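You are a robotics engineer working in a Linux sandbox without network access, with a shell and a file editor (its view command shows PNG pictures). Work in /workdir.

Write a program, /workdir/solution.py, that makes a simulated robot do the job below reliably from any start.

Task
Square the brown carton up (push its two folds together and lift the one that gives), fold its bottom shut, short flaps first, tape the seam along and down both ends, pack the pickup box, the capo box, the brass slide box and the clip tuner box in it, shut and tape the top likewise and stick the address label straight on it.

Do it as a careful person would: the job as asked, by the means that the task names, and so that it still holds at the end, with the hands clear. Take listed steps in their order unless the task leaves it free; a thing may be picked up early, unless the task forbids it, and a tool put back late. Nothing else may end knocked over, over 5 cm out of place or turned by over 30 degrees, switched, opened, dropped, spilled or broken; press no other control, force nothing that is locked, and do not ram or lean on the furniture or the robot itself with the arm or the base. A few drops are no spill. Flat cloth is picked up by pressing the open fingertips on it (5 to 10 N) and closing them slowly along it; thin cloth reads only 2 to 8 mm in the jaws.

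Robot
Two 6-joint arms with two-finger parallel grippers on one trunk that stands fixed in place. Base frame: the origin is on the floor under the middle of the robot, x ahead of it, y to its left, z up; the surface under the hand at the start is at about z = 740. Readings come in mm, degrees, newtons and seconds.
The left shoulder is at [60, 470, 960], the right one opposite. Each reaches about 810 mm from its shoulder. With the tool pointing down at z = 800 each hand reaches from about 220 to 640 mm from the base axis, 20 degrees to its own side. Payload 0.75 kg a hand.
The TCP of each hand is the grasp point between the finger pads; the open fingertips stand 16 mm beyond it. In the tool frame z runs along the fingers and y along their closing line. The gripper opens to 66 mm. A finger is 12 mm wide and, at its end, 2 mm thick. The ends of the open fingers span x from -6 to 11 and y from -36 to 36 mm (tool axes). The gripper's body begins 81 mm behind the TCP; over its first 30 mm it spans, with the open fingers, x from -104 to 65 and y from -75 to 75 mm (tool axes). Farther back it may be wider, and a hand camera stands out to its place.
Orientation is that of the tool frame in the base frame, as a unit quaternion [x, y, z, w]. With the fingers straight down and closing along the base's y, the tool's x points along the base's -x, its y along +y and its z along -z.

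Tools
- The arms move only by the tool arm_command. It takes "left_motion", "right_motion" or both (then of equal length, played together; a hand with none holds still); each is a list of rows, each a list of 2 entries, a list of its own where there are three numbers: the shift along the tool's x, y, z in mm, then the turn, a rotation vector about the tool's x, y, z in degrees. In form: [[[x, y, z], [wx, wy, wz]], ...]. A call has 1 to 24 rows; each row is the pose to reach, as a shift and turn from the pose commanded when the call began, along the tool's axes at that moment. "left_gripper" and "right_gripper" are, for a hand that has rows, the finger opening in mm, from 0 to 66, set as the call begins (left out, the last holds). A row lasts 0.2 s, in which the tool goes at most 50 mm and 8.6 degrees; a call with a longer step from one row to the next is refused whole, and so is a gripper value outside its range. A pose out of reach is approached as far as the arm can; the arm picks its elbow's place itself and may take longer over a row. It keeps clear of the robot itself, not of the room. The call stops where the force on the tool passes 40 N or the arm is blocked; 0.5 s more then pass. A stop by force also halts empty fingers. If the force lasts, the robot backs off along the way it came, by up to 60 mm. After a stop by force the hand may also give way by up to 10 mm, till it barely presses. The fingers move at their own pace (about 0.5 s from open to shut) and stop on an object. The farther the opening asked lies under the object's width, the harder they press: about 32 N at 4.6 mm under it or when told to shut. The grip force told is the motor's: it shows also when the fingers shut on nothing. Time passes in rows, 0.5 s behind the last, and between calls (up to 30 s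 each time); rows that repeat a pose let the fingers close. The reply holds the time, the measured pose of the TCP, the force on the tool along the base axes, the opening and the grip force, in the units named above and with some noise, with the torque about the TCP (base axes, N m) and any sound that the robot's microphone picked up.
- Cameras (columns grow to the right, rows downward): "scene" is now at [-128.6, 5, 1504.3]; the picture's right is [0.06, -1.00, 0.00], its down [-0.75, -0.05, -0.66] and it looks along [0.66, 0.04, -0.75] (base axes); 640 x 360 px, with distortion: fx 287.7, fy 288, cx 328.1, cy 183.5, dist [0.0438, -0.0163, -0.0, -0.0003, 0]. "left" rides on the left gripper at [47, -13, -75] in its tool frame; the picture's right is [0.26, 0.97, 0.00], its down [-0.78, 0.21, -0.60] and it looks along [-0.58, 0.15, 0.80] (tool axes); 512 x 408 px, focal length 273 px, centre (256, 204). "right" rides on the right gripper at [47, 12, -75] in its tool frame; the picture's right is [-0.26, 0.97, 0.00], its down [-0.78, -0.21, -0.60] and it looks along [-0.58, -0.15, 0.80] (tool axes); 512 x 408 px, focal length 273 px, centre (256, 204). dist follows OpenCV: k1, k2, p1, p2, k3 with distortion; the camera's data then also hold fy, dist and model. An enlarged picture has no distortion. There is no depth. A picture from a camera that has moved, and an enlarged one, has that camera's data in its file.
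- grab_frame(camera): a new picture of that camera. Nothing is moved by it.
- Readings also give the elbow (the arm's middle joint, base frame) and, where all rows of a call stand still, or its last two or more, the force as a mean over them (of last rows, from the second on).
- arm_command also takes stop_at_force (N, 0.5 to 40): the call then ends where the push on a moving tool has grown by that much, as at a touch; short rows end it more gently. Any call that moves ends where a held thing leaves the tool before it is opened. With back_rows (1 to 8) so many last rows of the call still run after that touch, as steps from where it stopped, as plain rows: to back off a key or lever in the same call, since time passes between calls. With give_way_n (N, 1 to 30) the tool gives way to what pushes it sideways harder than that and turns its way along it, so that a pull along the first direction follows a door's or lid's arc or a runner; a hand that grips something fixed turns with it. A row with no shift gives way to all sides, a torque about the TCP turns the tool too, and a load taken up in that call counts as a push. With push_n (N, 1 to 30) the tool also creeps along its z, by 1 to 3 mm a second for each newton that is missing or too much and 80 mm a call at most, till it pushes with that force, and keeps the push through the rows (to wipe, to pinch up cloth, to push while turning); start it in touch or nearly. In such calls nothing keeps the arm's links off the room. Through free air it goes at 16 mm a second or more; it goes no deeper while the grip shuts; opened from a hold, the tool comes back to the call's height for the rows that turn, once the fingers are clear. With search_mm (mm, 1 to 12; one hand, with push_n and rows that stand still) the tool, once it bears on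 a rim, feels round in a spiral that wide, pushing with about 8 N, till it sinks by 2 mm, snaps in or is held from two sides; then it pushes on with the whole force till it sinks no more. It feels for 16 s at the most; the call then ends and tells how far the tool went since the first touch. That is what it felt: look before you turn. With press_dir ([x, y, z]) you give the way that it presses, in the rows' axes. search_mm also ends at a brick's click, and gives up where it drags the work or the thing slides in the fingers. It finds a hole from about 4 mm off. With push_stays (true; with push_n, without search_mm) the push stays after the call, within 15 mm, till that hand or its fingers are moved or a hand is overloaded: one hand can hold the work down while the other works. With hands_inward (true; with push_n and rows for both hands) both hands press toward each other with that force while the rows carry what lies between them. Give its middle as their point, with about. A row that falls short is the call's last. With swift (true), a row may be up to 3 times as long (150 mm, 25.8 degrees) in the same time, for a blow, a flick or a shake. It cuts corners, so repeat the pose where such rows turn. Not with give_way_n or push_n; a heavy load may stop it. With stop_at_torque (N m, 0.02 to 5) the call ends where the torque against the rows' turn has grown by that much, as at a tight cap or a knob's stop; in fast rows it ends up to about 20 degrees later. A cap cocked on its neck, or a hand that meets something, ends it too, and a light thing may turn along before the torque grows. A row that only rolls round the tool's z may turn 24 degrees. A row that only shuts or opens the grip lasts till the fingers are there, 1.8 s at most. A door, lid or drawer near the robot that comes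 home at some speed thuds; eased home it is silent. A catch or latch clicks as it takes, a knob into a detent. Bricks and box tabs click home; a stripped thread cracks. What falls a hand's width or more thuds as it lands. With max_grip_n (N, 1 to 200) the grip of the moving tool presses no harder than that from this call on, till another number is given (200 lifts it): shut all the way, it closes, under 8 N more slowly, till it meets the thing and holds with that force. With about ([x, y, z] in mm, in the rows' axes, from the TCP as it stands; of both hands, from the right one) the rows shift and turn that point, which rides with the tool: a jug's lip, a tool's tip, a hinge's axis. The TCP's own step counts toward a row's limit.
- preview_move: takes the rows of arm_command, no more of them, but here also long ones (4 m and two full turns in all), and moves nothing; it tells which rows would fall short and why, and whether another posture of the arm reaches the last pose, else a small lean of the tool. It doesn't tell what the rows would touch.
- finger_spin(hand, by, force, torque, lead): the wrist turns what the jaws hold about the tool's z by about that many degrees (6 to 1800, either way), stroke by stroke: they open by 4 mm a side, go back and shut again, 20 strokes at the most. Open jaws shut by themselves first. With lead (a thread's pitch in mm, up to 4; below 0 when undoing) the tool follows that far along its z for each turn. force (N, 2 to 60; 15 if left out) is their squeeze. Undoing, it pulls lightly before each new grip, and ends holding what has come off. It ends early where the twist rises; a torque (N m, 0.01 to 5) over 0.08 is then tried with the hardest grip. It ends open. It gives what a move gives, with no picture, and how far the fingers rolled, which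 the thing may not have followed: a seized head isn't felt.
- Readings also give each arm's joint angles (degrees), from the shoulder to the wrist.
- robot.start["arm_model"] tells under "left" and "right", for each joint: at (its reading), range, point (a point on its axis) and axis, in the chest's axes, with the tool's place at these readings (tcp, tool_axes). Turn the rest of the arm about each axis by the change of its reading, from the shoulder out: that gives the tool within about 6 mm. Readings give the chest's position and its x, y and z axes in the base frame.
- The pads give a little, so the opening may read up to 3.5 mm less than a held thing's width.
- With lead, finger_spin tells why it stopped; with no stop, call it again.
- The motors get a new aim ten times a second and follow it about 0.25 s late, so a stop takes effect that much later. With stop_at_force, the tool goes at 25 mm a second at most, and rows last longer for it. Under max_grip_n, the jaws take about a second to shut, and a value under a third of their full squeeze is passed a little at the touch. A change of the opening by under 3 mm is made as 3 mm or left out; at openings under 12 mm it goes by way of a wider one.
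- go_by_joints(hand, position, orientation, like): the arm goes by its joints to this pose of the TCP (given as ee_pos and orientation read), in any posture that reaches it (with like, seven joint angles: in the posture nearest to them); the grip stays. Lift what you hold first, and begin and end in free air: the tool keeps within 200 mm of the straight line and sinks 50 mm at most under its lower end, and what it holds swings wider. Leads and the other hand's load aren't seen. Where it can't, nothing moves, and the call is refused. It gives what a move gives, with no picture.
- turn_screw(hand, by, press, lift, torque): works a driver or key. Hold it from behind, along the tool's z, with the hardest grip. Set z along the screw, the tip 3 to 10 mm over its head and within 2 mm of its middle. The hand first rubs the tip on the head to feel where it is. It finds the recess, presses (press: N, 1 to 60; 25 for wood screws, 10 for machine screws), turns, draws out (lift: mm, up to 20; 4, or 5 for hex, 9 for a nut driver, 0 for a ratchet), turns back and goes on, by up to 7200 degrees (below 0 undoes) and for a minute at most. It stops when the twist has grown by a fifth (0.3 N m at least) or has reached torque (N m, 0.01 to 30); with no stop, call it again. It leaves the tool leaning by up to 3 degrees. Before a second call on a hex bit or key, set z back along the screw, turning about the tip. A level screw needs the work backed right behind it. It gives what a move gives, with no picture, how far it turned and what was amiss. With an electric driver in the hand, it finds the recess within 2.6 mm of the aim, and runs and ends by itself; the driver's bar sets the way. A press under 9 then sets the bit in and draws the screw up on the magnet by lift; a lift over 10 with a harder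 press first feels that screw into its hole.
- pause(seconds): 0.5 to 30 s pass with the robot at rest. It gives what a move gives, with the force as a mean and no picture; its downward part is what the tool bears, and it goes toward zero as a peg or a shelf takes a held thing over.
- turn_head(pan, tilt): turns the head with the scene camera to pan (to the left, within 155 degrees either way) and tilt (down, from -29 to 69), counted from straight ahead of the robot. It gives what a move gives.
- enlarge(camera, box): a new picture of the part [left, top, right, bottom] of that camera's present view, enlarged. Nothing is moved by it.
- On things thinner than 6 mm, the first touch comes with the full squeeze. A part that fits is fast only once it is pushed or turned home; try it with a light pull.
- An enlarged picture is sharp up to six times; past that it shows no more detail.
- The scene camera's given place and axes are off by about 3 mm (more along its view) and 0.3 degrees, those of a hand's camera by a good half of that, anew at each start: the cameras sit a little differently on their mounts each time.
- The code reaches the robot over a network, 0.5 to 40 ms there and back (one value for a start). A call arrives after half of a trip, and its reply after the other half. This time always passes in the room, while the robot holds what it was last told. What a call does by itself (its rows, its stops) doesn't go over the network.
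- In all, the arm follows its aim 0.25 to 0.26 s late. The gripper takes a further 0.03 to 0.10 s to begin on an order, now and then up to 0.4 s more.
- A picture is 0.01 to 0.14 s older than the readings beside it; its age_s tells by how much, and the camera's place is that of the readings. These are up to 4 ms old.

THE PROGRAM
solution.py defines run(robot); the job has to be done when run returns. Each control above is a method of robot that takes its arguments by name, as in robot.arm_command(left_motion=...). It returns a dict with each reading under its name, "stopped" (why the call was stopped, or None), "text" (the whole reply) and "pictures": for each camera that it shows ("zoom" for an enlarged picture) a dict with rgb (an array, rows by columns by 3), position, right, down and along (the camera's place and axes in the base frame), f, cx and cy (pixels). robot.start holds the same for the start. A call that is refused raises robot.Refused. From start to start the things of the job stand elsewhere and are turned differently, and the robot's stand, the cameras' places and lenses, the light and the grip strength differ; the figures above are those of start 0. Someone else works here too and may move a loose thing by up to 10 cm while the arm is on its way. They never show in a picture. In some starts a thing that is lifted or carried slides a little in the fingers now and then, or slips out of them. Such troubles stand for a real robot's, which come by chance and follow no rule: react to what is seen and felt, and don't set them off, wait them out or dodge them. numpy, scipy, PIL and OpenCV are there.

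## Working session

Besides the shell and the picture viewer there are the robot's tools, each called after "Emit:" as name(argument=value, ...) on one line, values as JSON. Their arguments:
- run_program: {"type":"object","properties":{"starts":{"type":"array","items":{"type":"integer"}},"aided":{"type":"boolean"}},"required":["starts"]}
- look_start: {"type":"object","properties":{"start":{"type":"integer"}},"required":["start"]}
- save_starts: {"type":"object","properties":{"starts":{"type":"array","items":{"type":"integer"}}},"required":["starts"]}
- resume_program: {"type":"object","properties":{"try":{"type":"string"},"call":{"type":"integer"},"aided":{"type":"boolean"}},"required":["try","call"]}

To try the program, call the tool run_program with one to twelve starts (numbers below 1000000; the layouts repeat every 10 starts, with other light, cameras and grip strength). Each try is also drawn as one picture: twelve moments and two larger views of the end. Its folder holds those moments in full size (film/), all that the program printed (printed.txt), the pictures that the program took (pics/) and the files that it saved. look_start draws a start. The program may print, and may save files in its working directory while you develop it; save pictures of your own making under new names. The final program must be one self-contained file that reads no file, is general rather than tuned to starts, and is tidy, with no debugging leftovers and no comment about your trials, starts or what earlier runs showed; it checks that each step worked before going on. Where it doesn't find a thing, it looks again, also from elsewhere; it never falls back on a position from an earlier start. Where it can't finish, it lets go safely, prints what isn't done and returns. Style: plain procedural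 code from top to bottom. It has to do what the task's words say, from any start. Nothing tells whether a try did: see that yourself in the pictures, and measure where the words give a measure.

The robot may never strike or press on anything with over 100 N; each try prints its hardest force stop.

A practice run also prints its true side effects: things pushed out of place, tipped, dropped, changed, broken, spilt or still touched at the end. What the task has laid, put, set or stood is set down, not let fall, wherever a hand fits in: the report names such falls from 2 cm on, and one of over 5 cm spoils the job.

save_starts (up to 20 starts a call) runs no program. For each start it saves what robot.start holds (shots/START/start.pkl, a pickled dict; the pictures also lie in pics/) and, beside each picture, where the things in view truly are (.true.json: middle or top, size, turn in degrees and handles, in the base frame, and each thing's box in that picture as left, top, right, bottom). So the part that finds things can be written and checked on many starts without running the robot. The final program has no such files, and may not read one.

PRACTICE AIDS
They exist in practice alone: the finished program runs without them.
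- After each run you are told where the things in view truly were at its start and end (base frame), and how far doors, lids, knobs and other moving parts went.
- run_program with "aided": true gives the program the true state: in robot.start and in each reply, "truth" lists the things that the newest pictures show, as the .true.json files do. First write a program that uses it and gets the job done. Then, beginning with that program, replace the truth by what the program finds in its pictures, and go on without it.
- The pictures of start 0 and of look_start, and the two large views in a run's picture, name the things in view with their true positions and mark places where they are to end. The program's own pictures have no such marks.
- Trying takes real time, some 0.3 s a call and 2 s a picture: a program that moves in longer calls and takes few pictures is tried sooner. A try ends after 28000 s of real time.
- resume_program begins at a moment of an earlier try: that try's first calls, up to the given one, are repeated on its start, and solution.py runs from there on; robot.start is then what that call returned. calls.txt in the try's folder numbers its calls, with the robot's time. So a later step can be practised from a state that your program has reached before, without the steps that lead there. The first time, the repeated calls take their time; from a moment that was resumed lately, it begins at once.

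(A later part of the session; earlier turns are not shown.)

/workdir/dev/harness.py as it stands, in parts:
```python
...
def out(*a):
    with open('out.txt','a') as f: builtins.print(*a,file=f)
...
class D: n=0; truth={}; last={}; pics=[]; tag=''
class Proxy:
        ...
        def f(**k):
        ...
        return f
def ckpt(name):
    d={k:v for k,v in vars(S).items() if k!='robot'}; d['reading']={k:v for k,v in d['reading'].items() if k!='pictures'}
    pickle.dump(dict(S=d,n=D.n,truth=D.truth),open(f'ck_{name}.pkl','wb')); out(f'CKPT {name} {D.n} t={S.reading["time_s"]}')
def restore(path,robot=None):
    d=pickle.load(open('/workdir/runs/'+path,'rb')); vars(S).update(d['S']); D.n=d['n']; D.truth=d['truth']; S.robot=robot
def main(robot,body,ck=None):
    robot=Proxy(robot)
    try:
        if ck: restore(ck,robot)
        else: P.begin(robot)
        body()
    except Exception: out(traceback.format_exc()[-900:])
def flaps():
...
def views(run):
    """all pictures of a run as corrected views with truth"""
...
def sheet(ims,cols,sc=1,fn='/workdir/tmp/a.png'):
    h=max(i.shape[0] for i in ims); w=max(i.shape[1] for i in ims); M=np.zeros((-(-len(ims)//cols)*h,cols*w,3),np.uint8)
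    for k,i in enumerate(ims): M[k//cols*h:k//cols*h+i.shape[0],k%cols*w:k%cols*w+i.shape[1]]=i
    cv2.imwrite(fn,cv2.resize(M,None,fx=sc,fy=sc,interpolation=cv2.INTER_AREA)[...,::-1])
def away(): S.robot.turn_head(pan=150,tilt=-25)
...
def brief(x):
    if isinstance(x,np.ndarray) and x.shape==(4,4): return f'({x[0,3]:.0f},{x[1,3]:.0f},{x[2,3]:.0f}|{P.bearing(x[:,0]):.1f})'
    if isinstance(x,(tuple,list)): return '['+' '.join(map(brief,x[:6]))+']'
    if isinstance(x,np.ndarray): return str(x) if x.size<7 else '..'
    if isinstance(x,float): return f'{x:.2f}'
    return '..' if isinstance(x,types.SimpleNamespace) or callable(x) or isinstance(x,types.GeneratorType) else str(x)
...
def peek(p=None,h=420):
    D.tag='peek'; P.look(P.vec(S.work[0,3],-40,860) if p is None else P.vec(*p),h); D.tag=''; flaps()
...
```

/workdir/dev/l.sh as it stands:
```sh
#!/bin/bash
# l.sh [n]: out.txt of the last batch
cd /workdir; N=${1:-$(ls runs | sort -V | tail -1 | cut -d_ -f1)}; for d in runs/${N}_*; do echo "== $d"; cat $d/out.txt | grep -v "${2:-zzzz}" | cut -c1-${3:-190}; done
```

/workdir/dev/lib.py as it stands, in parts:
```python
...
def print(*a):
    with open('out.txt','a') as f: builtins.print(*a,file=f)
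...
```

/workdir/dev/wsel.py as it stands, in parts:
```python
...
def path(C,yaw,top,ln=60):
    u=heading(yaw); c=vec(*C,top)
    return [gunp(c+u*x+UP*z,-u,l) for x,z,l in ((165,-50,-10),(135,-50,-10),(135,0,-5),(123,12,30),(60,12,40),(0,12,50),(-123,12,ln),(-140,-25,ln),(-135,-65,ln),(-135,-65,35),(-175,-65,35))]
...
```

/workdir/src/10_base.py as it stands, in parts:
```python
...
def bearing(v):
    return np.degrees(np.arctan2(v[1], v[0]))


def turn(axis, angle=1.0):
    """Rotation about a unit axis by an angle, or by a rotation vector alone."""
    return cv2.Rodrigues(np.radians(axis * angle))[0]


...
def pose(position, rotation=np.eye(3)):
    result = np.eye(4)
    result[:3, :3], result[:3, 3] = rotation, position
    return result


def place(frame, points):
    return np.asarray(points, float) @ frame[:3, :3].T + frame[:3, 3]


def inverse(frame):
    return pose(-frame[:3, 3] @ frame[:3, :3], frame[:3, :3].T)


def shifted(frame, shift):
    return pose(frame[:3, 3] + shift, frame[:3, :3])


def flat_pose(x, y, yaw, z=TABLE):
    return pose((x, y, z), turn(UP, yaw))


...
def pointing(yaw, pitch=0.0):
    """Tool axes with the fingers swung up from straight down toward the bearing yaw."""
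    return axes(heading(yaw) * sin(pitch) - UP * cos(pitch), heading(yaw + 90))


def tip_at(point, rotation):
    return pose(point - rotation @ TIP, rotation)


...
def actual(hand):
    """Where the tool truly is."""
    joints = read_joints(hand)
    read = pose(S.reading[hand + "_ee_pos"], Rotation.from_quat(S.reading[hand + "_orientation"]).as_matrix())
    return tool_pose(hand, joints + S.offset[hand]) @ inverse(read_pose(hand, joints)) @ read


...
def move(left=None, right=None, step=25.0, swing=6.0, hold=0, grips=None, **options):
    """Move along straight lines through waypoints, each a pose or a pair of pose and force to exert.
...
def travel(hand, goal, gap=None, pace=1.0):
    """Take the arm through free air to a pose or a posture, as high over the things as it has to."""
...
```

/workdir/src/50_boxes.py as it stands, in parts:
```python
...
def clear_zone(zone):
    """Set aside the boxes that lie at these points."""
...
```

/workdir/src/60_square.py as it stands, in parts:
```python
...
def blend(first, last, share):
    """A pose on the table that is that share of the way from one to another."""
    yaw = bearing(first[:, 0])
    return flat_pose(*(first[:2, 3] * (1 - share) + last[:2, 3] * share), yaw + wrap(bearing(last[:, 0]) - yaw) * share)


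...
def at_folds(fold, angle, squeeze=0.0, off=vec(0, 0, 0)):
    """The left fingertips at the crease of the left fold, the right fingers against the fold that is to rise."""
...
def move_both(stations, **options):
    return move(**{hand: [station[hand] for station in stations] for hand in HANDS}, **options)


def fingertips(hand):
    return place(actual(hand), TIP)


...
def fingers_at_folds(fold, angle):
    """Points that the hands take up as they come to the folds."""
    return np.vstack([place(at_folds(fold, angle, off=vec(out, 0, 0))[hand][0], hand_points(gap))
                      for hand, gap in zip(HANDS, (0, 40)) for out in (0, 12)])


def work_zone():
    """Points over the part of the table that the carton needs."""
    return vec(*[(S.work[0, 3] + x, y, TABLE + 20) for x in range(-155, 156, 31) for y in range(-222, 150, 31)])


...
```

```bash
cd /workdir; dev/l.sh
```

```text
== runs/070_start100
CKPT calibrate 70 t=144.9
CKPT look_around 71 t=144.9
[76] see_tube -> [(435,206,740|-81.3) 2.15]
  [81] hand sees brass slide ('(366,305,740|163.6)', array([72., 34., 34.])) was (367,306,740|162.9) [72. 34. 34.] true [[365.0, 306.0, 757.0]]
  [83] hand sees brass slide ('(365,305,740|163.5)', array([72., 34., 34.])) was (367,306,740|162.9) [72. 34. 34.] true [[365.0, 306.0, 757.0]]
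[86] pick_box brass slide left (0,0,29|180.0) -> True
[92] carry_box brass slide left (0,0,29|180.0) (360,380,740|0.0) 60 -> True
[100] see_tube -> [(435,206,740|-81.3) 1.99]
[102] felt_angle -> 7.77
[104] felt_angle -> 43.53
[105] felt_angle -> 97.36
[105] felt_angle -> 97.36
[105] open_tube (435,206,740|-81.3) 0 2.50 14 2.90 -> [(445,96,740|-80.0) 97.36]
   T lw=99 rw=99 | [468.0, -25.0, 742.0] -80.0 0
[116] sway_tube (445,96,740|-80.0) 97.36 140 -> None
   T rw=78 lw=78 | [463.0, -26.0, 742.0] -79.0 0
[123] see_tube -> [(442,93,740|-79.2) 77.58]
[128] sway_tube (442,93,740|-79.2) 77.58 145 -> None
   T rw=88 lw=88 | [464.0, -38.0, 742.0] -79.0 0
[134] see_tube -> [(443,81,740|-79.1) 87.18]
CKPT square_carton 134 t=279.1
[135] see_tube -> [(443,81,740|-79.2) 87.15]
[138] see_tube -> [(443,82,740|-79.4) 86.95]
orkdir/dev/harness.py", line 39, in main
    body()
    ~~~~^^
  File "solution.py", line 13, in body
    try: steps('square_carton','stand_carton')
         ~~~~~^^^^^^^^^^^^^^^^^^^^^^^^^^^^^^^^
  File "/workdir/dev/harness.py", line 122, in steps
    getattr(P,f)(*a); ckpt(f+''.join(str(int(x)) for x in a))
    ~~~~~~~~~~~~^^^^
  File "/workdir/dev/harness.py", line 113, in w
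    r=_f(*a,**k); out(f'[{D.n}] {_n}',*map(brief,a),'->',brief(r))
  File "/tmp/prog_8143.py", line 1187, in stand_carton
    move(left=way[2:-2], step=15, swing=5)
    ~~~~^^^^^^^^^^^^^^^^^^^^^^^^^^^^^^^^^^
  File "/tmp/prog_8143.py", line 339, in move
    need(joints is not None, f"the {hand} hand cannot reach far enough")
    ~~~~^^^^^^^^^^^^^^^^^^^^^^^^^^^^^^^^^^^^^^^^^^^^^^^^^^^^^^^^^^^^^^^^
  File "/tmp/prog_8143.py", line 28, in need
    raise Failed(what)
prog.Failed: the left hand cannot reach far enough

== runs/070_start101
CKPT calibrate 70 t=144.8
CKPT look_around 71 t=144.8
[76] see_tube -> [(453,236,740|-118.3) 2.67]
  [80] hand sees capo ('(451,-220,740|6.1)', array([95., 50., 26.])) was (452,-222,740|6.7) [95. 50. 26.] true [[449.0, -220.0, 753.0]]
  [82] hand sees capo ('(450,-220,740|6.1)', array([95., 50., 26.])) was (452,-222,740|6.7) [95. 50. 26.] true [[449.0, -220.0, 753.0]]
  [85] STOP stopped in row 4 (right hand): the held thing left the tool; the commanded pose is now the measured one
[85] pick_box capo right (0,0,29|180.0) -> True
[88] carry_box capo right (0,0,29|180.0) (460,-280,740|0.0) 60 -> False
  [96] hand sees capo ('(450,-218,740|6.0)', array([95., 50., 26.])) was (451,-220,740|5.3) [95. 50. 26.] true [[449.0, -218.0, 753.0]]
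  [98] hand sees capo ('(450,-218,740|5.9)', array([95., 50., 26.])) was (451,-220,740|5.3) [95. 50. 26.] true [[449.0, -218.0, 753.0]]
  [101] STOP stopped in row 4 (right hand): the held thing left the tool; the commanded pose is now the measured one
[101] pick_box capo right (0,0,29|180.0) -> True
[104] carry_box capo right (0,0,29|180.0) (460,-280,740|0.0) 60 -> False
  [112] hand sees capo ('(449,-220,740|6.7)', array([95., 50., 26.])) was (449,-221,740|6.3) [95. 50. 26.] true [[448.0, -220.0, 753.0]]
  [114] hand sees capo ('(449,-220,740|6.9)', array([95., 50., 26.])) was (449,-221,740|6.3) [95. 50. 26.] true [[448.0, -220.0, 753.0]]
[117] pick_box capo right (0,0,29|180.0) -> True
[122] carry_box capo right (0,0,29|180.0) (460,-280,740|0.0) 60 -> True
  [130] hand sees clip tuner None was (233,-228,740|-13.6) [68. 52. 30.] true [[233.0, -230.0, 755.0]]
[130] pick_box clip tuner right (0,0,29|180.0) -> False
[130] carry_box clip tuner right (0,0,29|180.0) (260,-280,740|0.0) 60 -> False
  [138] hand sees clip tuner None was (234,-229,740|-14.9) [68. 52. 30.] true [[233.0, -230.0, 755.0]]
[138] pick_box clip tuner right (0,0,29|180.0) -> False
[138] carry_box clip tuner right (0,0,29|180.0) (260,-280,740|0.0) 60 -> False
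  [146] hand sees clip tuner ('(236,-230,740|166.3)', array([68., 52., 30.])) was (233,-229,740|-13.0) [68. 52. 30.] true [[233.0, -230.0, 755.0]]
  [148] hand sees clip tuner ('(235,-230,740|166.8)', array([68., 52., 30.])) was (233,-229,740|-13.0) [68. 52. 30.] true [[233.0, -230.0, 755.0]]
[151] pick_box clip tuner right (0,0,29|180.0) -> True
[156] carry_box clip tuner right (0,0,29|180.0) (260,-280,740|0.0) 60 -> True
[164] see_tube -> [(453,235,740|-118.2) 2.47]
[166] felt_angle -> 5.84
[168] felt_angle -> 59.26
[170] leave_folds (480,221,739|-118.3) 2.50 40 -> None
[170] open_tube (453,236,740|-118.3) 30 2.50 14 2.90 -> None
   T rw=2 lw=2 | None None None
[177] see_tube -> [(435,206,740|-119.4) 2.16]
[181] see_tube -> [(434,205,740|-119.2) 2.63]
  [182] right hand out of reach, approached as far as the arm can : row 7 (row 7: the arm would meet the robot's body; short by 3.0 mm and 0.0 degrees)
[183] leave_folds (461,191,740|-119.4) 2.50 2.50 -> None
[183] open_tube (435,206,740|-119.4) 30 2.50 15 1.90 -> None
   T lw=2 rw=2 | None None None
[192] see_tube -> [(435,206,740|-119.4) 2.22]
[196] see_tube -> [(434,204,740|-119.5) 2.42]
  [197] right hand out of reach, approached as far as the arm can : row 7 (row 7: the arm would meet the robot's body; short by 4.0 mm and 0.0 degrees)
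[198] leave_folds (461,191,740|-119.4) 2.50 2.50 -> None
[198] open_tube (435,206,740|-119.4) 30 2.50 15 3.90 -> None
   T lw=2 rw=2 | None None None
[207] see_tube -> [(435,206,740|-119.4) 2.35]
[211] see_tube -> [(434,206,740|-119.5) 2.84]
  [212] right hand out of reach, approached as far as the arm can : row 7 (row 7: the arm would meet the robot's body; short by 5.0 mm and 0.0 degrees)
  [213] right hand out of reach, approached as far as the arm can : row 2 (row 2: the arm would meet the robot's body; short by 9.0 mm and 0.0 degrees)
[213] leave_folds (448,198,740|-119.4) 2.50 2.50 -> None
[213] open_tube (435,206,740|-119.4) 15 2.50 16 2.90 -> None
   T rw=2 lw=2 | None None None
[222] see_tube -> [(434,205,740|-119.2) 2.64]
[226] see_tube -> [(434,205,740|-119.2) 2.56]
  [227] right hand out of reach, approached as far as the arm can : row 7 (row 7: the arm would meet the robot's body; short by 3.0 mm and 0.0 degrees)
[228] leave_folds (460,191,740|-119.2) 2.50 2.50 -> None
[228] open_tube (434,205,740|-119.2) 30 2.50 14 2.90 -> None
   T lw=2 rw=2 | None None None
[237] see_tube -> [(435,206,740|-119.5) 2.28]
[241] see_tube -> [(435,205,740|-119.6) 2.75]
  [242] right hand out of reach, approached as far as the arm can : row 7 (row 7: the arm would meet the robot's body; short by 5.0 mm and 0.0 degrees)
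  [243] right hand out of reach, approached as far as the arm can : row 2 (row 2: the arm would meet the robot's body; short by 7.0 mm and 0.0 degrees)
[243] leave_folds (448,199,740|-119.5) 2.50 2.50 -> None
[243] open_tube (435,206,740|-119.5) 15 2.50 15 1.90 -> None
   T rw=2 lw=2 | None None None
[252] see_tube -> [(435,206,740|-119.2) 2.25]
[256] see_tube -> [(434,205,740|-119.2) 2.46]
  [257] right hand out of reach, approached as far as the arm can : row 8 (row 8: the arm would meet the robot's body; short by 11.0 mm and 0.0 degrees)
[258] leave_folds (461,191,740|-119.2) 2.50 2.50 -> None
[258] open_tube (435,206,740|-119.2) 30 2.50 15 3.90 -> None
   T lw=2 rw=2 | None None None
[267] see_tube -> [(435,206,740|-119.4) 2.37]
[271] see_tube -> [(434,204,740|-119.4) 2.86]
  [272] right hand out of reach, approached as far as the arm can : row 7 (row 7: the arm would meet the robot's body; short by 4.0 mm and 0.0 degrees)
[273] leave_folds (461,191,740|-119.4) 2.50 2.50 -> None
[273] open_tube (435,206,740|-119.4) 30 2.50 16 2.90 -> None
   T lw=2 rw=2 | None None None
Traceback (most recent call last):
  File "/workdir/dev/harness.py", line 39, in main
    body()
    ~~~~^^
  File "solution.py", line 13, in body
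    try: steps('square_carton','stand_carton')
         ~~~~~^^^^^^^^^^^^^^^^^^^^^^^^^^^^^^^^
  File "/workdir/dev/harness.py", line 122, in steps
    getattr(P,f)(*a); ckpt(f+''.join(str(int(x)) for x in a))
    ~~~~~~~~~~~~^^^^
  File "/tmp/prog_8125.py", line 1162, in square_carton
    raise Failed("the carton could not be squared up")
prog.Failed: the carton could not be squared up

== runs/070_start103
CKPT calibrate 72 t=147.7
CKPT look_around 73 t=147.7
[78] see_tube -> [(437,255,740|-90.1) 1.41]
  [82] hand sees pickup ('(456,320,740|-2.0)', array([95., 54., 36.])) was (459,320,740|-0.9) [95. 54. 36.] true [[465.0, 320.0, 758.0]]
  [84] hand sees pickup ('(457,320,740|-1.9)', array([95., 54., 36.])) was (459,320,740|-0.9) [95. 54. 36.] true [[465.0, 320.0, 758.0]]
[87] pick_box pickup left (0,0,30|180.0) -> True
[92] carry_box pickup left (0,0,30|180.0) (480,320,740|0.0) 60 -> True
  [100] hand sees capo ('(463,-219,740|2.3)', array([95., 50., 26.])) was (460,-221,740|1.5) [95. 50. 26.] true [[465.0, -218.0, 753.0]]
  [102] hand sees capo ('(463,-219,740|1.9)', array([95., 50., 26.])) was (460,-221,740|1.5) [95. 50. 26.] true [[465.0, -218.0, 753.0]]
[105] pick_box capo right (0,0,29|180.0) -> True
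[110] carry_box capo right (0,0,29|180.0) (360,-320,740|0.0) 60 -> True
  [118] hand sees clip tuner ('(338,-227,740|3.6)', array([68., 52., 30.])) was (337,-226,740|2.7) [68. 52. 30.] true [[340.0, -225.0, 755.0]]
  [120] hand sees clip tuner ('(339,-227,740|4.3)', array([68., 52., 30.])) was (337,-226,740|2.7) [68. 52. 30.] true [[340.0, -225.0, 755.0]]
[123] pick_box clip tuner right (0,0,29|180.0) -> True
[128] carry_box clip tuner right (0,0,29|180.0) (280,-460,740|90.0) 60 -> True
  [136] hand sees brass slide ('(351,354,740|138.5)', array([72., 34., 34.])) was (347,357,740|139.4) [72. 34. 34.] true [[353.0, 358.0, 757.0]]
  [138] hand sees brass slide ('(352,354,740|138.1)', array([72., 34., 34.])) was (347,357,740|139.4) [72. 34. 34.] true [[353.0, 358.0, 757.0]]
[141] pick_box brass slide left (0,0,29|180.0) -> True
[146] carry_box brass slide left (0,0,29|180.0) (300,320,740|90.0) 60 -> True
[154] see_tube -> [(437,255,740|-90.3) 1.36]
[156] felt_angle -> 8.57
[158] felt_angle -> 42.78
[159] felt_angle -> 91.99
[159] felt_angle -> 91.99
[159] open_tube (437,255,740|-90.1) -30 2.50 14 2.90 -> [(404,104,740|-80.0) 91.99]
   T lw=91 rw=91 | [425.0, -7.0, 742.0] -78.0 0
[170] sway_tube (404,104,740|-80.0) 91.99 140 -> None
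   T rw=77 lw=77 | [429.0, -23.0, 742.0] -78.0 0
[177] see_tube -> [(398,95,740|-77.8) 76.70]
[182] sway_tube (398,95,740|-77.8) 76.70 145 -> None
   T rw=87 lw=87 | [429.0, -30.0, 742.0] -78.0 0
[188] see_tube -> [(400,89,740|-78.1) 86.52]
CKPT square_carton 188 t=346.4
[189] see_tube -> [(400,89,740|-78.1) 86.56]
[192] see_tube -> [(400,90,740|-78.1) 86.31]
[201] stand_carton -> None
   T  | [350.0, -128.0, 876.0] -38.0 90
CKPT stand_carton 202 t=376.9
== runs/070_start108
CKPT calibrate 70 t=146.0
CKPT look_around 71 t=146.0
[76] see_tube -> [(346,254,740|-89.1) -0.74]
  [80] hand sees pickup ('(368,319,740|-2.3)', array([95., 54., 36.])) was (367,318,740|-1.8) [95. 54. 36.] true [[365.0, 320.0, 758.0]]
  [82] hand sees pickup ('(368,319,740|-1.9)', array([95., 54., 36.])) was (367,318,740|-1.8) [95. 54. 36.] true [[365.0, 320.0, 758.0]]
[85] pick_box pickup left (0,0,30|180.0) -> True
[90] carry_box pickup left (0,0,30|180.0) (420,320,740|0.0) 60 -> True
  [98] hand sees capo ('(431,-246,740|2.2)', array([95., 50., 26.])) was (368,-220,740|1.4) [95. 50. 26.] true [[428.0, -244.0, 753.0]]
[98] pick_box capo right (0,0,29|180.0) -> False
[98] carry_box capo right (0,0,29|180.0) (540,-280,740|0.0) 60 -> False
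  [106] hand sees capo ('(431,-247,740|2.5)', array([95., 50., 26.])) was (431,-246,740|2.2) [95. 50. 26.] true [[428.0, -244.0, 753.0]]
  [108] hand sees capo ('(430,-246,740|2.0)', array([95., 50., 26.])) was (431,-246,740|2.2) [95. 50. 26.] true [[428.0, -244.0, 753.0]]
[111] pick_box capo right (27,0,29|180.0) -> True
[116] carry_box capo right (27,0,29|180.0) (540,-280,740|0.0) 60 -> True
  [124] hand sees clip tuner ('(244,-228,740|4.1)', array([68., 52., 30.])) was (241,-225,740|3.6) [68. 52. 30.] true [[240.0, -225.0, 755.0]]
  [126] hand sees clip tuner ('(244,-228,740|4.7)', array([68., 52., 30.])) was (241,-225,740|3.6) [68. 52. 30.] true [[240.0, -225.0, 755.0]]
[129] pick_box clip tuner right (0,0,29|180.0) -> True
[134] carry_box clip tuner right (0,0,29|180.0) (280,-280,740|0.0) 60 -> True
  [142] hand sees brass slide ('(244,355,740|24.7)', array([72., 34., 34.])) was (243,354,740|24.0) [72. 34. 34.] true [[241.0, 356.0, 757.0]]
  [144] hand sees brass slide ('(245,356,740|24.8)', array([72., 34., 34.])) was (243,354,740|24.0) [72. 34. 34.] true [[241.0, 356.0, 757.0]]
[147] pick_box brass slide left (0,0,29|180.0) -> True
[152] carry_box brass slide left (0,0,29|180.0) (260,440,740|90.0) 60 -> True
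[160] see_tube -> [(346,254,740|-89.1) -0.68]
[162] felt_angle -> 0.00
[164] felt_angle -> 36.86
[165] felt_angle -> 94.22
[165] felt_angle -> 94.22
[165] open_tube (346,254,740|-89.1) 0 2.50 14 2.90 -> [(397,97,740|-80.0) 94.22]
   T lw=96 rw=96 | [411.0, -21.0, 743.0] -80.0 1
[176] sway_tube (397,97,740|-80.0) 94.22 140 -> None
   T rw=30 lw=30 | [405.0, 123.0, 742.0] -75.0 0
[183] see_tube -> [(376,238,740|-74.7) 30.04]
[187] see_tube -> [(376,238,740|-74.6) 29.65]
[189] felt_angle -> 25.08
[190] felt_angle -> 43.37
[191] felt_angle -> 96.86
[191] felt_angle -> 96.86
[191] open_tube (376,238,740|-74.7) -15 30.04 15 1.90 -> [(398,97,740|-80.0) 96.86]
   T lw=103 rw=103 | [420.0, -31.0, 745.0] -79.0 2
[202] sway_tube (398,97,740|-80.0) 96.86 140 -> None
   T rw=78 lw=78 | [413.0, -29.0, 742.0] -80.0 0
[209] see_tube -> [(394,89,740|-79.9) 77.96]
[214] sway_tube (394,89,740|-79.9) 77.96 145 -> None
   T rw=88 lw=88 | [414.0, -44.0, 742.0] -80.0 0
[220] see_tube -> [(396,75,740|-80.2) 87.61]
CKPT square_carton 220 t=422.2
[221] see_tube -> [(396,75,740|-80.3) 87.78]
[224] see_tube -> [(396,76,740|-80.3) 87.35]
[233] stand_carton -> None
   T  | [348.0, -133.0, 876.0] -38.0 90
CKPT stand_carton 234 t=452.6
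```

```bash
cd /workdir
sed -n '82,90p' runs/070_start101/calls.txt | cut -c1-260; python3 - <<'E'
p='/workdir/dev/harness.py'; s=open(p).read()
s=s.replace("def ckpt(name):","def ckpt(name,quiet=False):").replace("""open(f'ck_{name}.pkl','wb')); out(f'CKPT {name} {D.n} t={S.reading["time_s"]}')""","""open(f'ck_{name}.pkl','wb')); quiet or out(f'CKPT {name} {D.n} t={S.reading["time_s"]}')""")
s=s.replace("""            r=_f(*a,**k); out(""","""            ckpt(f'{D.n}_{_n}',True)
            r=_f(*a,**k); out(""")
s=s.replace("except Exception: out(traceback.format_exc()[-900:])","""except Exception as e: out(repr(e),[f'{f.name}:{f.line[:60]}' for f in traceback.extract_tb(e.__traceback__) if 'harness' not in f.filename][-4:])""")
open(p,'w').write(s)
E
cat > solution.py <<'E'
import sys; sys.path.insert(0,'/workdir/dev')
from harness import *
from prog import *
GAP=50
def fork(fold,angle,pitch,depth,off=vec(0,0,0)):
    corner=vec(LENGTH+WIDTH*cos(angle)+3*sin(angle),0,3+WIDTH*sin(angle)-3*cos(angle))
    return tip_at(place(fold,corner+off+vec(-depth*np.tan(np.radians(pitch))*(angle<70),0,-depth)),pointing(bearing(fold[:,0])+180,pitch)@turn(UP,90))@pose(Y*GAP/2)
def W(fold,angle,F,off=vec(0,0,0),V=0,pitch=25,depth=6):
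    return {'left':at_folds(fold,angle,F,off)['left'],'right':(fork(fold,angle,pitch,depth,off),-fold[:3,0]*F-UP*V)}
def st(tag,fold):
    out(f'[{D.n}]',tag,place(inverse(fold),fingertips('left')),'A',place(inverse(fold),place(actual('right'),(0,-GAP/2,16))),'lag',lag('right')@fold[:3,:3]); peek(place(fold,(200,0,80)),360)
def body():
    fold=S.fold
    travel('left',W(fold,2.5,0,vec(12,0,60))['left'][0]); travel('right',W(fold,2.5,0,vec(12,0,60))['right'][0],GAP)
    move_both([W(fold,2.5,0,vec(12,0,z)) for z in (15,3,-5)],step=10,hold=1); floor=fingertips('left')[2]-TABLE; out(floor,place(actual('right'),(0,-GAP/2,16))[2]-TABLE)
    fold=shifted(fold,UP*(floor+2.9-3.5))
    move_both([W(fold,2.5,0,vec(12,0,0)),W(fold,2.5,2),W(fold,2.5,6)],step=4,hold=1); st('6',fold)
    for F in (6,9,12):
        move_both([W(fold,7,F)],step=4,hold=1); st(F,fold)
    move_both([W(fold,a,np.interp(a,(15,40),(13,8))) for a in np.linspace(7,40,12)],step=5,hold=1); st(40,fold)
    goal=flat_pose(S.work[0,3]-10,-50,-80)@pose((-LENGTH/2,0,0))
    move_both([W(blend(fold,goal,s),40*(1-s)+92*s,8-4*s) for s in np.linspace(0,1,12)],step=12,swing=3,hold=1); st(92,goal)
    move_both([W(goal,92,3,V=3,depth=14,pitch=20),W(goal,92,3,V=6,depth=17,pitch=20)],step=4,hold=1); st('down',goal); ckpt('down')
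    u=goal[:3,0]
    move(left=[shifted(actual('left'),s) for s in (-u*40+UP*20,-u*150+UP*200)],step=30); st('left gone',goal)
    def sw(a,b):
        move(right=[(fork(goal,t,20,17)@np.eye(4),-UP*5-u*1) for t in np.linspace(a,b,6)],step=12,hold=1); st(b,goal)
    sw(92,115); sw(115,135); sw(135,142); sw(142,115); sw(115,92)
    move(right=shifted(fork(goal,92,20,17),UP*50+u*15),step=8); st('free',goal)
    away()
def run(robot): main(robot,body,'066_start100/ck_hover.pkl')
E
```

```text
82 156.2 s grab_frame
83 157.8 s arm_command
84 159.4 s arm_command
85 161.2 s arm_command
86 161.9 s go_by_joints
87 163.4 s arm_command
88 164.2 s arm_command
89 165.3 s arm_command
90 168.8 s arm_command
```

Emit:
resume_program(try="066_start100", call=99, aided=true)

```text
start 100: the program ran to its end; ended at 255 s after 34 calls; force stops 2, the hardest at 44 N; side effects: none; picture: runs/071_start100/film.png
truly, at the start (base frame, mm): brown carton middle [452.0, 88.0, 742.0], turned -81.0 degrees; pickup box middle [623.0, 274.0, 758.0], turned -42.0 degrees; brown carton inside top [408.0, 81.0, 828.0], turned -81.0 degrees; capo box middle [549.0, -303.0, 753.0], turned 36.0 degrees; brass slide box middle [365.0, 306.0, 757.0], turned -17.0 degrees; clip tuner box middle [388.0, -270.0, 755.0], turned 7.0 degrees; address label middle [459.0, 448.0, 815.0], turned -105.0 degrees; brown carton back bottom flap middle [385.0, -94.0, 752.0], turned to 0.0 degrees (shut 90.0, open 0.0); label feeder middle [484.0, 441.0, 777.0], turned -105.0 degrees; brown carton back wall middle [477.0, -80.0, 752.0], turned to 178.0 degrees (shut 90.0, open 0.0); brown carton front bottom flap middle [359.0, 74.0, 742.0], turned to 0.0 degrees (shut 90.0, open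 0.0); brown carton left bottom flap middle [358.0, 109.0, 749.0], turned to 0.0 degrees (shut 90.0, open 0.0); brown carton left wall middle [447.0, 123.0, 749.0], turned to 2.0 degrees (shut 90.0, open 0.0); brown carton back top flap middle [570.0, -66.0, 752.0], turned to 0.0 degrees (shut 90.0, open 0.0); brown carton left top flap middle [536.0, 136.0, 749.0], turned to 0.0 degrees (shut 90.0, open 0.0); brown carton front top flap middle [545.0, 102.0, 742.0], turned to 0.0 degrees (shut 90.0, open 0.0)
truly, at the end (base frame, mm): brown carton middle [464.0, 31.0, 742.0], turned -81.0 degrees; pickup box middle [623.0, 274.0, 758.0], turned -42.0 degrees; brown carton inside top [420.0, 24.0, 828.0], turned -81.0 degrees; capo box middle [549.0, -303.0, 753.0], turned 36.0 degrees; brass slide box middle [408.0, 197.0, 757.0], turned -109.0 degrees; clip tuner box middle [391.0, -297.0, 755.0], turned 9.0 degrees; brown carton back wall middle [489.0, -137.0, 752.0], turned to 178.0 degrees (shut 90.0, open 0.0); brown carton back bottom flap middle [396.0, -151.0, 752.0], turned to 0.0 degrees (shut 90.0, open 0.0); brown carton right bottom flap middle [406.0, -185.0, 745.0], turned to 0.0 degrees (shut 90.0, open 0.0); brown carton back top flap middle [582.0, -123.0, 752.0], turned to 0.0 degrees (shut 90.0, open 0.0); brown carton left wall middle [459.0, 66.0, 749.0], turned to 2.0 degrees (shut 90.0, open 0.0); label feeder middle [484.0, 441.0, 777.0], turned -105.0 degrees; brown carton front bottom flap middle [371.0, 17.0, 742.0], turned to 0.0 degrees (shut 90.0, open 0.0); brown carton left bottom flap middle [370.0, 52.0, 749.0], turned to 0.0 degrees (shut 90.0, open 0.0); brown carton left top flap middle [547.0, 79.0, 749.0], turned to 0.0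 degrees (shut 90.0, open 0.0); brown carton front top flap middle [557.0, 45.0, 742.0], turned to 0.0 degrees (shut 90.0, open 0.0)
truly, parts that move: brown carton back bottom flap turns from 90 (shut) to 0 (open) degrees: 0 at the start, 0 to 0 on the way, 0 at the end; brown carton back wall turns from 90 (shut) to 0 (open) degrees: 178 at the start, 178 to 178 on the way, 178 at the end; brown carton front bottom flap turns from 90 (shut) to 0 (open) degrees: 0 at the start, 0 to 0 on the way, 0 at the end; brown carton left bottom flap turns from 90 (shut) to 0 (open) degrees: 0 at the start, 0 to 0 on the way, 0 at the end; brown carton left wall turns from 90 (shut) to 0 (open) degrees: 2 at the start, 2 to 2 on the way, 2 at the end; brown carton back top flap turns from 90 (shut) to 0 (open) degrees: 0 at the start, 0 to 0 on the way, 0 at the end; brown carton left top flap turns from 90 (shut) to 0 (open) degrees: 0 at the start, 0 to 0 on the way, 0 at the end; brown carton front top flap turns from 90 (shut) to 0 (open) degrees: 0 at the start, 0 to 0 on the way, 0 at the end
```

```bash
cd /workdir; dev/l.sh
```

```text
== runs/071_start100
  [103] STOP stopped in row 9 (left hand): the force on the tool passed its limit at 44 N (the readings are from after the stop); the commanded pose is now the measured one
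23.772695824247194 -0.5332673017361458
[104] 6 [  9.2 -10.7   5.4] A [382.   -9.7   7. ] lag [-24.8 -10.1   5.9]
   T rw=2 lw=2 | [452.0, 88.0, 742.0] -81.0 0
[106] 6 [  9.3 -10.7   5.5] A [382.6  -8.   20.2] lag [-23.4  -8.6   5.6]
   T rw=2 lw=2 | [452.0, 88.0, 742.0] -81.0 0
[108] 9 [ 16.4 -16.1   6.9] A [367.8 -14.4  23. ] lag [-37.8 -15.    8.7]
   T rw=2 lw=2 | [452.0, 88.0, 742.0] -81.0 0
[110] 12 [ 22.7 -19.3   9. ] A [356.5 -18.4  26.2] lag [-48.9 -19.3  12. ]
   T rw=2 lw=2 | [452.0, 88.0, 742.0] -81.0 0
[112] 40 [ 6.2 -9.7  5.2] A [338.2 -13.4 110.6] lag [-30.5 -14.3   7. ]
   T lw=2 rw=2 | [452.0, 88.0, 742.0] -81.0 0
  [114] STOP stopped in row 5 (left hand): the force on the tool passed its limit at 40 N (the readings are from after the stop); the commanded pose is now the measured one
[114] 92 [-117.5   32.1   28.8] A [205.9   9.8 115.7] lag [ 0.4  0.3 -0.6]
   T lw=2 rw=2 | [452.0, 88.0, 742.0] -81.0 0
[117] down [-1.9 18.  30.6] A [224.3  -8.  147.1] lag [-12.8  -8.   -9. ]
   T lw=2 rw=2 | [464.0, 31.0, 742.0] -81.0 0
CKPT down 118 t=234.5
[119] left gone [-154.3   16.9  229.3] A [224.2  -8.4 146.3] lag [-13.   -8.5  -9.8]
   T rw=2 lw=2 | [464.0, 31.0, 742.0] -81.0 0
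[121] 115 [-154.3   16.6  230.7] A [166.   -6.  131.9] lag [-5.  -5.8 -9.5]
   T rw=2 lw=2 | [464.0, 31.0, 742.0] -81.0 0
[123] 135 [-154.2   16.9  231.2] A [117.1  -5.5  98.6] lag [-5.1 -5.4 -9.9]
   T lw=2 rw=2 | [464.0, 31.0, 742.0] -81.0 0
[125] 142 [-154.2   17.1  231.6] A [104.   -5.7  83. ] lag [ -4.1  -5.6 -10.2]
   T lw=2 rw=2 | [464.0, 31.0, 742.0] -81.0 0
[127] 115 [-155.    17.3  231.5] A [167.2  -4.3 128.9] lag [ -4.1  -4.1 -12.7]
   T rw=2 lw=2 | [464.0, 31.0, 742.0] -81.0 0
[129] 92 [-154.9   17.7  232.4] A [232.4  -4.9 145. ] lag [ -4.9  -4.8 -11.1]
   T rw=2 lw=2 | [464.0, 31.0, 742.0] -81.0 0
[131] free [-154.8   17.9  232.7] A [247.4  -1.7 202.6] lag [-4.8 -1.7 -3.4]
   T rw=2 lw=2 | [464.0, 31.0, 742.0] -81.0 0
```

```bash
cd /workdir; python3 - <<'E'
s=open('solution.py').read()
s=s.replace("""    fold=S.fold
    travel(""","""    fold=S.fold; clear_zone(np.vstack([fingers_at_folds(fold,2.5),work_zone()])); ckpt('clear')
    travel(""")
open('solution.py','w').write(s)
E
```

```text
(no output)
```

Emit:
resume_program(try="066_start100", call=99, aided=true)

```text
start 100: the program ran to its end; ended at 286 s after 52 calls; force stops 2, the hardest at 42 N; side effects: none; picture: runs/072_start100/film.png
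truly, at the start (base frame, mm): brown carton middle [452.0, 88.0, 742.0], turned -81.0 degrees; pickup box middle [623.0, 274.0, 758.0], turned -42.0 degrees; brown carton inside top [408.0, 81.0, 828.0], turned -81.0 degrees; capo box middle [549.0, -303.0, 753.0], turned 36.0 degrees; brass slide box middle [365.0, 306.0, 757.0], turned -17.0 degrees; clip tuner box middle [388.0, -270.0, 755.0], turned 7.0 degrees; address label middle [459.0, 448.0, 815.0], turned -105.0 degrees; brown carton back bottom flap middle [385.0, -94.0, 752.0], turned to 0.0 degrees (shut 90.0, open 0.0); label feeder middle [484.0, 441.0, 777.0], turned -105.0 degrees; brown carton back wall middle [477.0, -80.0, 752.0], turned to 178.0 degrees (shut 90.0, open 0.0); brown carton front bottom flap middle [359.0, 74.0, 742.0], turned to 0.0 degrees (shut 90.0, open 0.0); brown carton left bottom flap middle [358.0, 109.0, 749.0], turned to 0.0 degrees (shut 90.0, open 0.0); brown carton left wall middle [447.0, 123.0, 749.0], turned to 2.0 degrees (shut 90.0, open 0.0); brown carton back top flap middle [570.0, -66.0, 752.0], turned to 0.0 degrees (shut 90.0, open 0.0); brown carton left top flap middle [536.0, 136.0, 749.0], turned to 0.0 degrees (shut 90.0, open 0.0); brown carton front top flap middle [545.0, 102.0, 742.0], turned to 0.0 degrees (shut 90.0, open 0.0)
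truly, at the end (base frame, mm): brown carton middle [464.0, -38.0, 742.0], turned -79.0 degrees; pickup box middle [623.0, 274.0, 758.0], turned -42.0 degrees; brown carton inside top [420.0, -47.0, 828.0], turned -79.0 degrees; capo box middle [553.0, -342.0, 753.0], turned 11.0 degrees; brass slide box middle [336.0, 382.0, 757.0], turned -180.0 degrees; clip tuner box middle [402.0, -369.0, 755.0], turned 11.0 degrees; address label middle [459.0, 448.0, 815.0], turned -105.0 degrees; brown carton back wall middle [496.0, -205.0, 752.0], turned to 178.0 degrees (shut 90.0, open 0.0); brown carton back bottom flap middle [404.0, -223.0, 752.0], turned to 0.0 degrees (shut 90.0, open 0.0); brown carton right bottom flap middle [414.0, -256.0, 745.0], turned to 0.0 degrees (shut 90.0, open 0.0); brown carton back top flap middle [588.0, -187.0, 752.0], turned to -0.0 degrees (shut 90.0, open 0.0); brown carton front bottom flap middle [372.0, -56.0, 742.0], turned to 0.0 degrees (shut 90.0, open 0.0); brown carton left wall middle [457.0, -4.0, 749.0], turned to 2.0 degrees (shut 90.0, open 0.0); brown carton left bottom flap middle [369.0, -21.0, 749.0], turned to 0.0 degrees (shut 90.0, open 0.0); brown carton front top flap middle [556.0, -21.0, 742.0], turned to 0.0 degrees (shut 90.0, open 0.0); brown carton left top flap middle [545.0, 13.0, 749.0], turned to 0.0 degrees (shut 90.0, open 0.0)
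truly, parts that move: brown carton back bottom flap turns from 90 (shut) to 0 (open) degrees: 0 at the start, 0 to 0 on the way, 0 at the end; brown carton back wall turns from 90 (shut) to 0 (open) degrees: 178 at the start, 178 to 178 on the way, 178 at the end; brown carton front bottom flap turns from 90 (shut) to 0 (open) degrees: 0 at the start, 0 to 0 on the way, 0 at the end; brown carton left bottom flap turns from 90 (shut) to 0 (open) degrees: 0 at the start, 0 to 0 on the way, 0 at the end; brown carton left wall turns from 90 (shut) to 0 (open) degrees: 2 at the start, 2 to 2 on the way, 2 at the end; brown carton back top flap turns from 90 (shut) to 0 (open) degrees: 0 at the start, 0 to 0 on the way, -0 at the end; brown carton left top flap turns from 90 (shut) to 0 (open) degrees: 0 at the start, 0 to 0 on the way, 0 at the end; brown carton front top flap turns from 90 (shut) to 0 (open) degrees: 0 at the start, 0 to 0 on the way, 0 at the end
```

```bash
cd /workdir; dev/l.sh
```

```text
== runs/072_start100
CKPT clear 117 t=228.5
  [121] STOP stopped in row 9 (left hand): the force on the tool passed its limit at 42 N (the readings are from after the stop); the commanded pose is now the measured one
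17.121074565992103 -0.7447284018414848
[122] 6 [ 9.9 -9.   6.6] A [381.9 -10.1   3.4] lag [-24.9 -10.4   2.2]
   T rw=2 lw=2 | [452.0, 88.0, 742.0] -81.0 0
[124] 6 [10.1 -8.1  6.9] A [382.6  -9.1  16.1] lag [-23.5  -9.6   1.5]
   T rw=2 lw=2 | [452.0, 88.0, 742.0] -81.0 0
[126] 9 [ 17.1 -13.5   8.3] A [365.7 -14.   20.7] lag [-39.9 -14.8   6.4]
   T rw=2 lw=2 | [452.0, 88.0, 742.0] -81.0 0
[128] 12 [ 22.9 -17.4   9.6] A [356.1 -18.9  21.5] lag [-49.2 -19.6   7.3]
   T rw=2 lw=2 | [452.0, 88.0, 742.0] -81.0 0
[130] 40 [ 8.2 -6.8  6.4] A [339.  -15.  105.2] lag [-29.9 -15.9   1.5]
   T lw=2 rw=2 | [452.0, 88.0, 742.0] -81.0 0
  [132] STOP stopped in row 4 (left hand): the force on the tool passed its limit at 40 N (the readings are from after the stop); the commanded pose is now the measured one
[132] 92 [-124.9   27.    17.4] A [206.1   8.9 106.9] lag [-0.5 -0.3 -0.3]
   T lw=2 rw=2 | [452.0, 88.0, 742.0] -81.0 0
[135] down [ 8.   0.2 17.8] A [225.1  -8.4 150.7] lag [-12.1  -8.6  -5.4]
   T lw=2 rw=2 | [464.0, -38.0, 742.0] -79.0 0
CKPT down 136 t=266.0
[137] left gone [-140.     2.6  215.8] A [224.8  -9.  150.1] lag [-12.4  -9.1  -6. ]
   T rw=2 lw=2 | [464.0, -38.0, 742.0] -79.0 0
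[139] 115 [-139.8    3.1  216.9] A [165.7  -5.3 133.9] lag [-5.3 -5.2 -7.6]
   T lw=2 rw=2 | [464.0, -38.0, 742.0] -79.0 0
[141] 135 [-139.8    3.3  217.4] A [116.7  -8.  101.4] lag [-5.6 -7.8 -7.2]
   T lw=2 rw=2 | [464.0, -38.0, 742.0] -79.0 0
[143] 142 [-140.     3.6  217.9] A [103.5  -7.   85.4] lag [-4.7 -6.8 -7.8]
   T lw=2 rw=2 | [464.0, -38.0, 742.0] -79.0 0
[145] 115 [-140.     3.9  218.4] A [166.6  -5.7 132.4] lag [-4.6 -5.5 -9.1]
   T lw=2 rw=2 | [464.0, -38.0, 742.0] -79.0 0
[147] 92 [-140.     4.1  218.9] A [231.9  -4.2 147.4] lag [-5.5 -4.  -8.8]
   T rw=2 lw=2 | [464.0, -38.0, 742.0] -79.0 0
[149] free [-140.     4.2  219.2] A [248.   -0.6 205.1] lag [-4.1 -0.7 -0.9]
   T rw=2 lw=2 | [464.0, -38.0, 742.0] -79.0 0
```

```bash
cd /workdir; ls runs/072_start100/pics | tr '\n' ' '; python3 - <<'E'
import sys; sys.path.insert(0,'/workdir/dev')
from harness import *
from prog import *
from builtins import print
restore('072_start100/ck_clear.pkl'); print({k:(brief(v[0]),v[1]) for k,v in S.blocks.items()})
V=views('072_start100'); print([(v.n,v.kind,[t['centre'] for k,t in v.truth.items() if 'slide' in k]) for v in V])
sheet([v.rgb for v in V if v.n in(116,117,123,133)],2)
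E
```

```text
128_zoom.json 128_zoom.png 131_left.json 131_left.png 134_left.json 134_left.png 147_zoom.json 147_zoom.png 148_zoom.json 148_zoom.png 155_zoom.json 155_zoom.png 157_zoom.json 157_zoom.png 159_zoom.json 159_zoom.png 161_zoom.json 161_zoom.png 164_zoom.json 164_zoom.png 166_zoom.json 166_zoom.png 169_zoom.json 169_zoom.png 171_zoom.json 171_zoom.png 174_zoom.json 174_zoom.png 176_zoom.json 176_zoom.png 178_zoom.json 178_zoom.png 180_zoom.json 180_zoom.png 182_zoom.json 182_zoom.png 184_zoom.json 184_zoom.png {'table': ('(600,0,540|0.0)', array([1200., 2400.,  200.])), 'stand': ('(0,0,633|0.0)', array([ 360., 1400.,  200.])), 'leaflet': ('(725,-88,700|-2.3)', array([160., 480., 315.])), 'roll': ('(553,-435,740|4.1)', array([104., 104.,  54.])), 'handle': ('(430,-469,740|4.1)', array([130.,  22.,  46.])), 'roller': ('(637,-473,740|4.1)', array([80., 60., 56.])), 'feeder': ('(482,441,740|-15.2)', array([124., 118.,  75.])), 'pickup': ('(624,273,740|138.3)', array([95., 54., 36.])), 'capo': ('(551,-305,740|35.6)', array([95., 50., 26.])), 'clip tuner': ('(390,-272,740|5.4)', array([68., 52., 30.])), 'carton': ('(466,3,740|-81.2)', array([413.9, 271. ,  13.7])), 'brass slide': ('(336,380,740|0.0)', array([72., 34., 34.]))}
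[(100, 'zoom', [[358.0, 301.0, 757.0]]), (103, 'left', [[358.0, 301.0, 757.0]]), (105, 'left', [[358.0, 301.0, 757.0]]), (116, 'zoom', [[336.0, 382.0, 757.0]]), (117, 'zoom', [[336.0, 382.0, 757.0]]), (123, 'zoom', [[336.0, 382.0, 757.0]]), (125, 'zoom', [[336.0, 382.0, 757.0]]), (127, 'zoom', [[336.0, 382.0, 757.0]]), (129, 'zoom', [[336.0, 382.0, 757.0]]), (131, 'zoom', [[336.0, 382.0, 757.0]]), (133, 'zoom', [[336.0, 382.0, 757.0]]), (136, 'zoom', [[336.0, 382.0, 757.0]]), (138, 'zoom', [[336.0, 382.0, 757.0]]), (140, 'zoom', [[336.0, 382.0, 757.0]]), (142, 'zoom', [[336.0, 382.0, 757.0]]), (144, 'zoom', [[336.0, 382.0, 757.0]]), (146, 'zoom', [[336.0, 382.0, 757.0]]), (148, 'zoom', [[336.0, 382.0, 757.0]]), (150, 'zoom', [[336.0, 382.0, 757.0]])]
```

View /workdir/tmp/a.png

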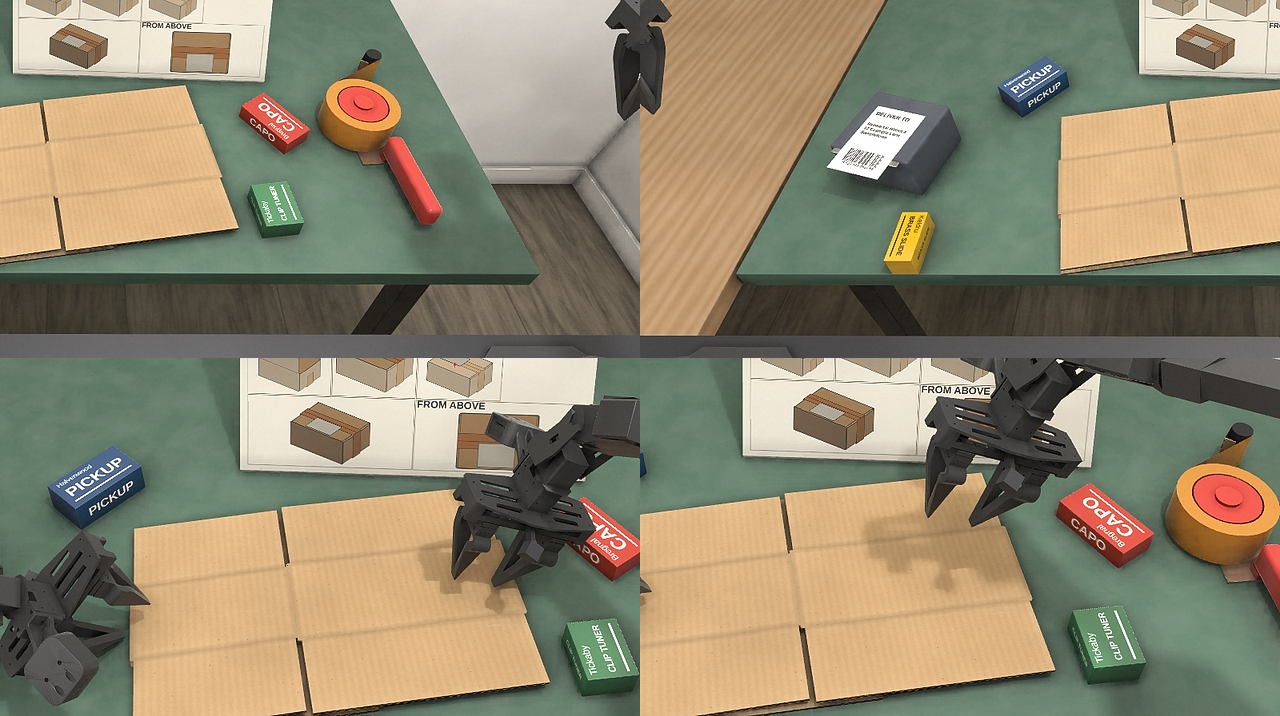

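```bash
cd /workdir; python3 - <<'E'
s=open('solution.py').read()
s=s.replace("; clear_zone(np.vstack([fingers_at_folds(fold,2.5),work_zone()])); ckpt('clear')","").replace("['left'][0]); travel","['left'][0],0); travel").replace("066_start100/ck_hover","072_start100/ck_clear")
open('solution.py','w').write(s)
E
```

```text
(no output)
```

Emit:
resume_program(try="072_start100", call=117, aided=true)

```text
start 100: the program ran to its end; ended at 286 s after 33 calls; force stops 1, the hardest at 40 N; side effects: parcel right is still touched; picture: runs/073_start100/film.png
truly, at the start (base frame, mm): brown carton middle [452.0, 88.0, 742.0], turned -81.0 degrees; pickup box middle [623.0, 274.0, 758.0], turned -42.0 degrees; brown carton inside top [408.0, 81.0, 828.0], turned -81.0 degrees; capo box middle [549.0, -303.0, 753.0], turned 36.0 degrees; brass slide box middle [365.0, 306.0, 757.0], turned -17.0 degrees; clip tuner box middle [388.0, -270.0, 755.0], turned 7.0 degrees; address label middle [459.0, 448.0, 815.0], turned -105.0 degrees; brown carton back bottom flap middle [385.0, -94.0, 752.0], turned to 0.0 degrees (shut 90.0, open 0.0); label feeder middle [484.0, 441.0, 777.0], turned -105.0 degrees; brown carton back wall middle [477.0, -80.0, 752.0], turned to 178.0 degrees (shut 90.0, open 0.0); brown carton front bottom flap middle [359.0, 74.0, 742.0], turned to 0.0 degrees (shut 90.0, open 0.0); brown carton left bottom flap middle [358.0, 109.0, 749.0], turned to 0.0 degrees (shut 90.0, open 0.0); brown carton left wall middle [447.0, 123.0, 749.0], turned to 2.0 degrees (shut 90.0, open 0.0); brown carton back top flap middle [570.0, -66.0, 752.0], turned to 0.0 degrees (shut 90.0, open 0.0); brown carton left top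 flap middle [536.0, 136.0, 749.0], turned to 0.0 degrees (shut 90.0, open 0.0); brown carton front top flap middle [545.0, 102.0, 742.0], turned to 0.0 degrees (shut 90.0, open 0.0)
truly, at the end (base frame, mm): brown carton middle [400.0, 25.0, 810.0], turned -74.0 degrees; pickup box middle [623.0, 274.0, 758.0], turned -42.0 degrees; brown carton inside top [343.0, 60.0, 881.0], turned -74.0 degrees; capo box middle [549.0, -303.0, 753.0], turned 36.0 degrees; brass slide box middle [336.0, 382.0, 757.0], turned -180.0 degrees; clip tuner box middle [388.0, -270.0, 755.0], turned 7.0 degrees; brown carton right wall middle [444.0, -136.0, 929.0], turned to 2.0 degrees (shut 90.0, open 0.0); brown carton back wall middle [436.0, -104.0, 915.0], turned to 178.0 degrees (shut 90.0, open 0.0); brown carton right top flap middle [531.0, -112.0, 929.0], turned to -0.1 degrees (shut 90.0, open 0.0); brown carton right bottom flap middle [358.0, -160.0, 929.0], turned to -0.0 degrees (shut 90.0, open 0.0); brown carton back top flap middle [526.0, -79.0, 915.0], turned to -0.9 degrees (shut 90.0, open 0.0); brown carton back bottom flap middle [345.0, -129.0, 915.0], turned to 0.0 degrees (shut 90.0, open 0.0); brown carton left top flap middle [477.0, 81.0, 796.0], turned to -1.2 degrees (shut 90.0, open 0.0); brown carton left wall middle [391.0, 56.0, 795.0], turned to 2.0 degrees (shut 90.0, open 0.0); brown carton front top flap middle [490.0, 50.0, 811.0], turned to 1.2 degrees (shut 90.0, open 0.0); brown carton left bottom flap middle [304.0, 32.0, 795.0], turned to 0.3 degrees (shut 90.0, open 0.0)
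truly, parts that move: brown carton back bottom flap turns from 90 (shut) to 0 (open) degrees: 0 at the start, 0 to 0 on the way, 0 at the end; brown carton back wall turns from 90 (shut) to 0 (open) degrees: 178 at the start, 178 to 178 on the way, 178 at the end; brown carton front bottom flap turns from 90 (shut) to 0 (open) degrees: 0 at the start, 0 to 0 on the way, 0 at the end; brown carton left bottom flap turns from 90 (shut) to 0 (open) degrees: 0 at the start, 0 to 0.3 on the way, 0.3 at the end; brown carton left wall turns from 90 (shut) to 0 (open) degrees: 2 at the start, 2 to 2.1 on the way, 2 at the end; brown carton back top flap turns from 90 (shut) to 0 (open) degrees: 0 at the start, -1 to 0 on the way, -0.9 at the end; brown carton left top flap turns from 90 (shut) to 0 (open) degrees: 0 at the start, -2 to 0 on the way, -1.2 at the end; brown carton front top flap turns from 90 (shut) to 0 (open) degrees: 0 at the start, 0 to 2.4 on the way, 1.2 at the end
```

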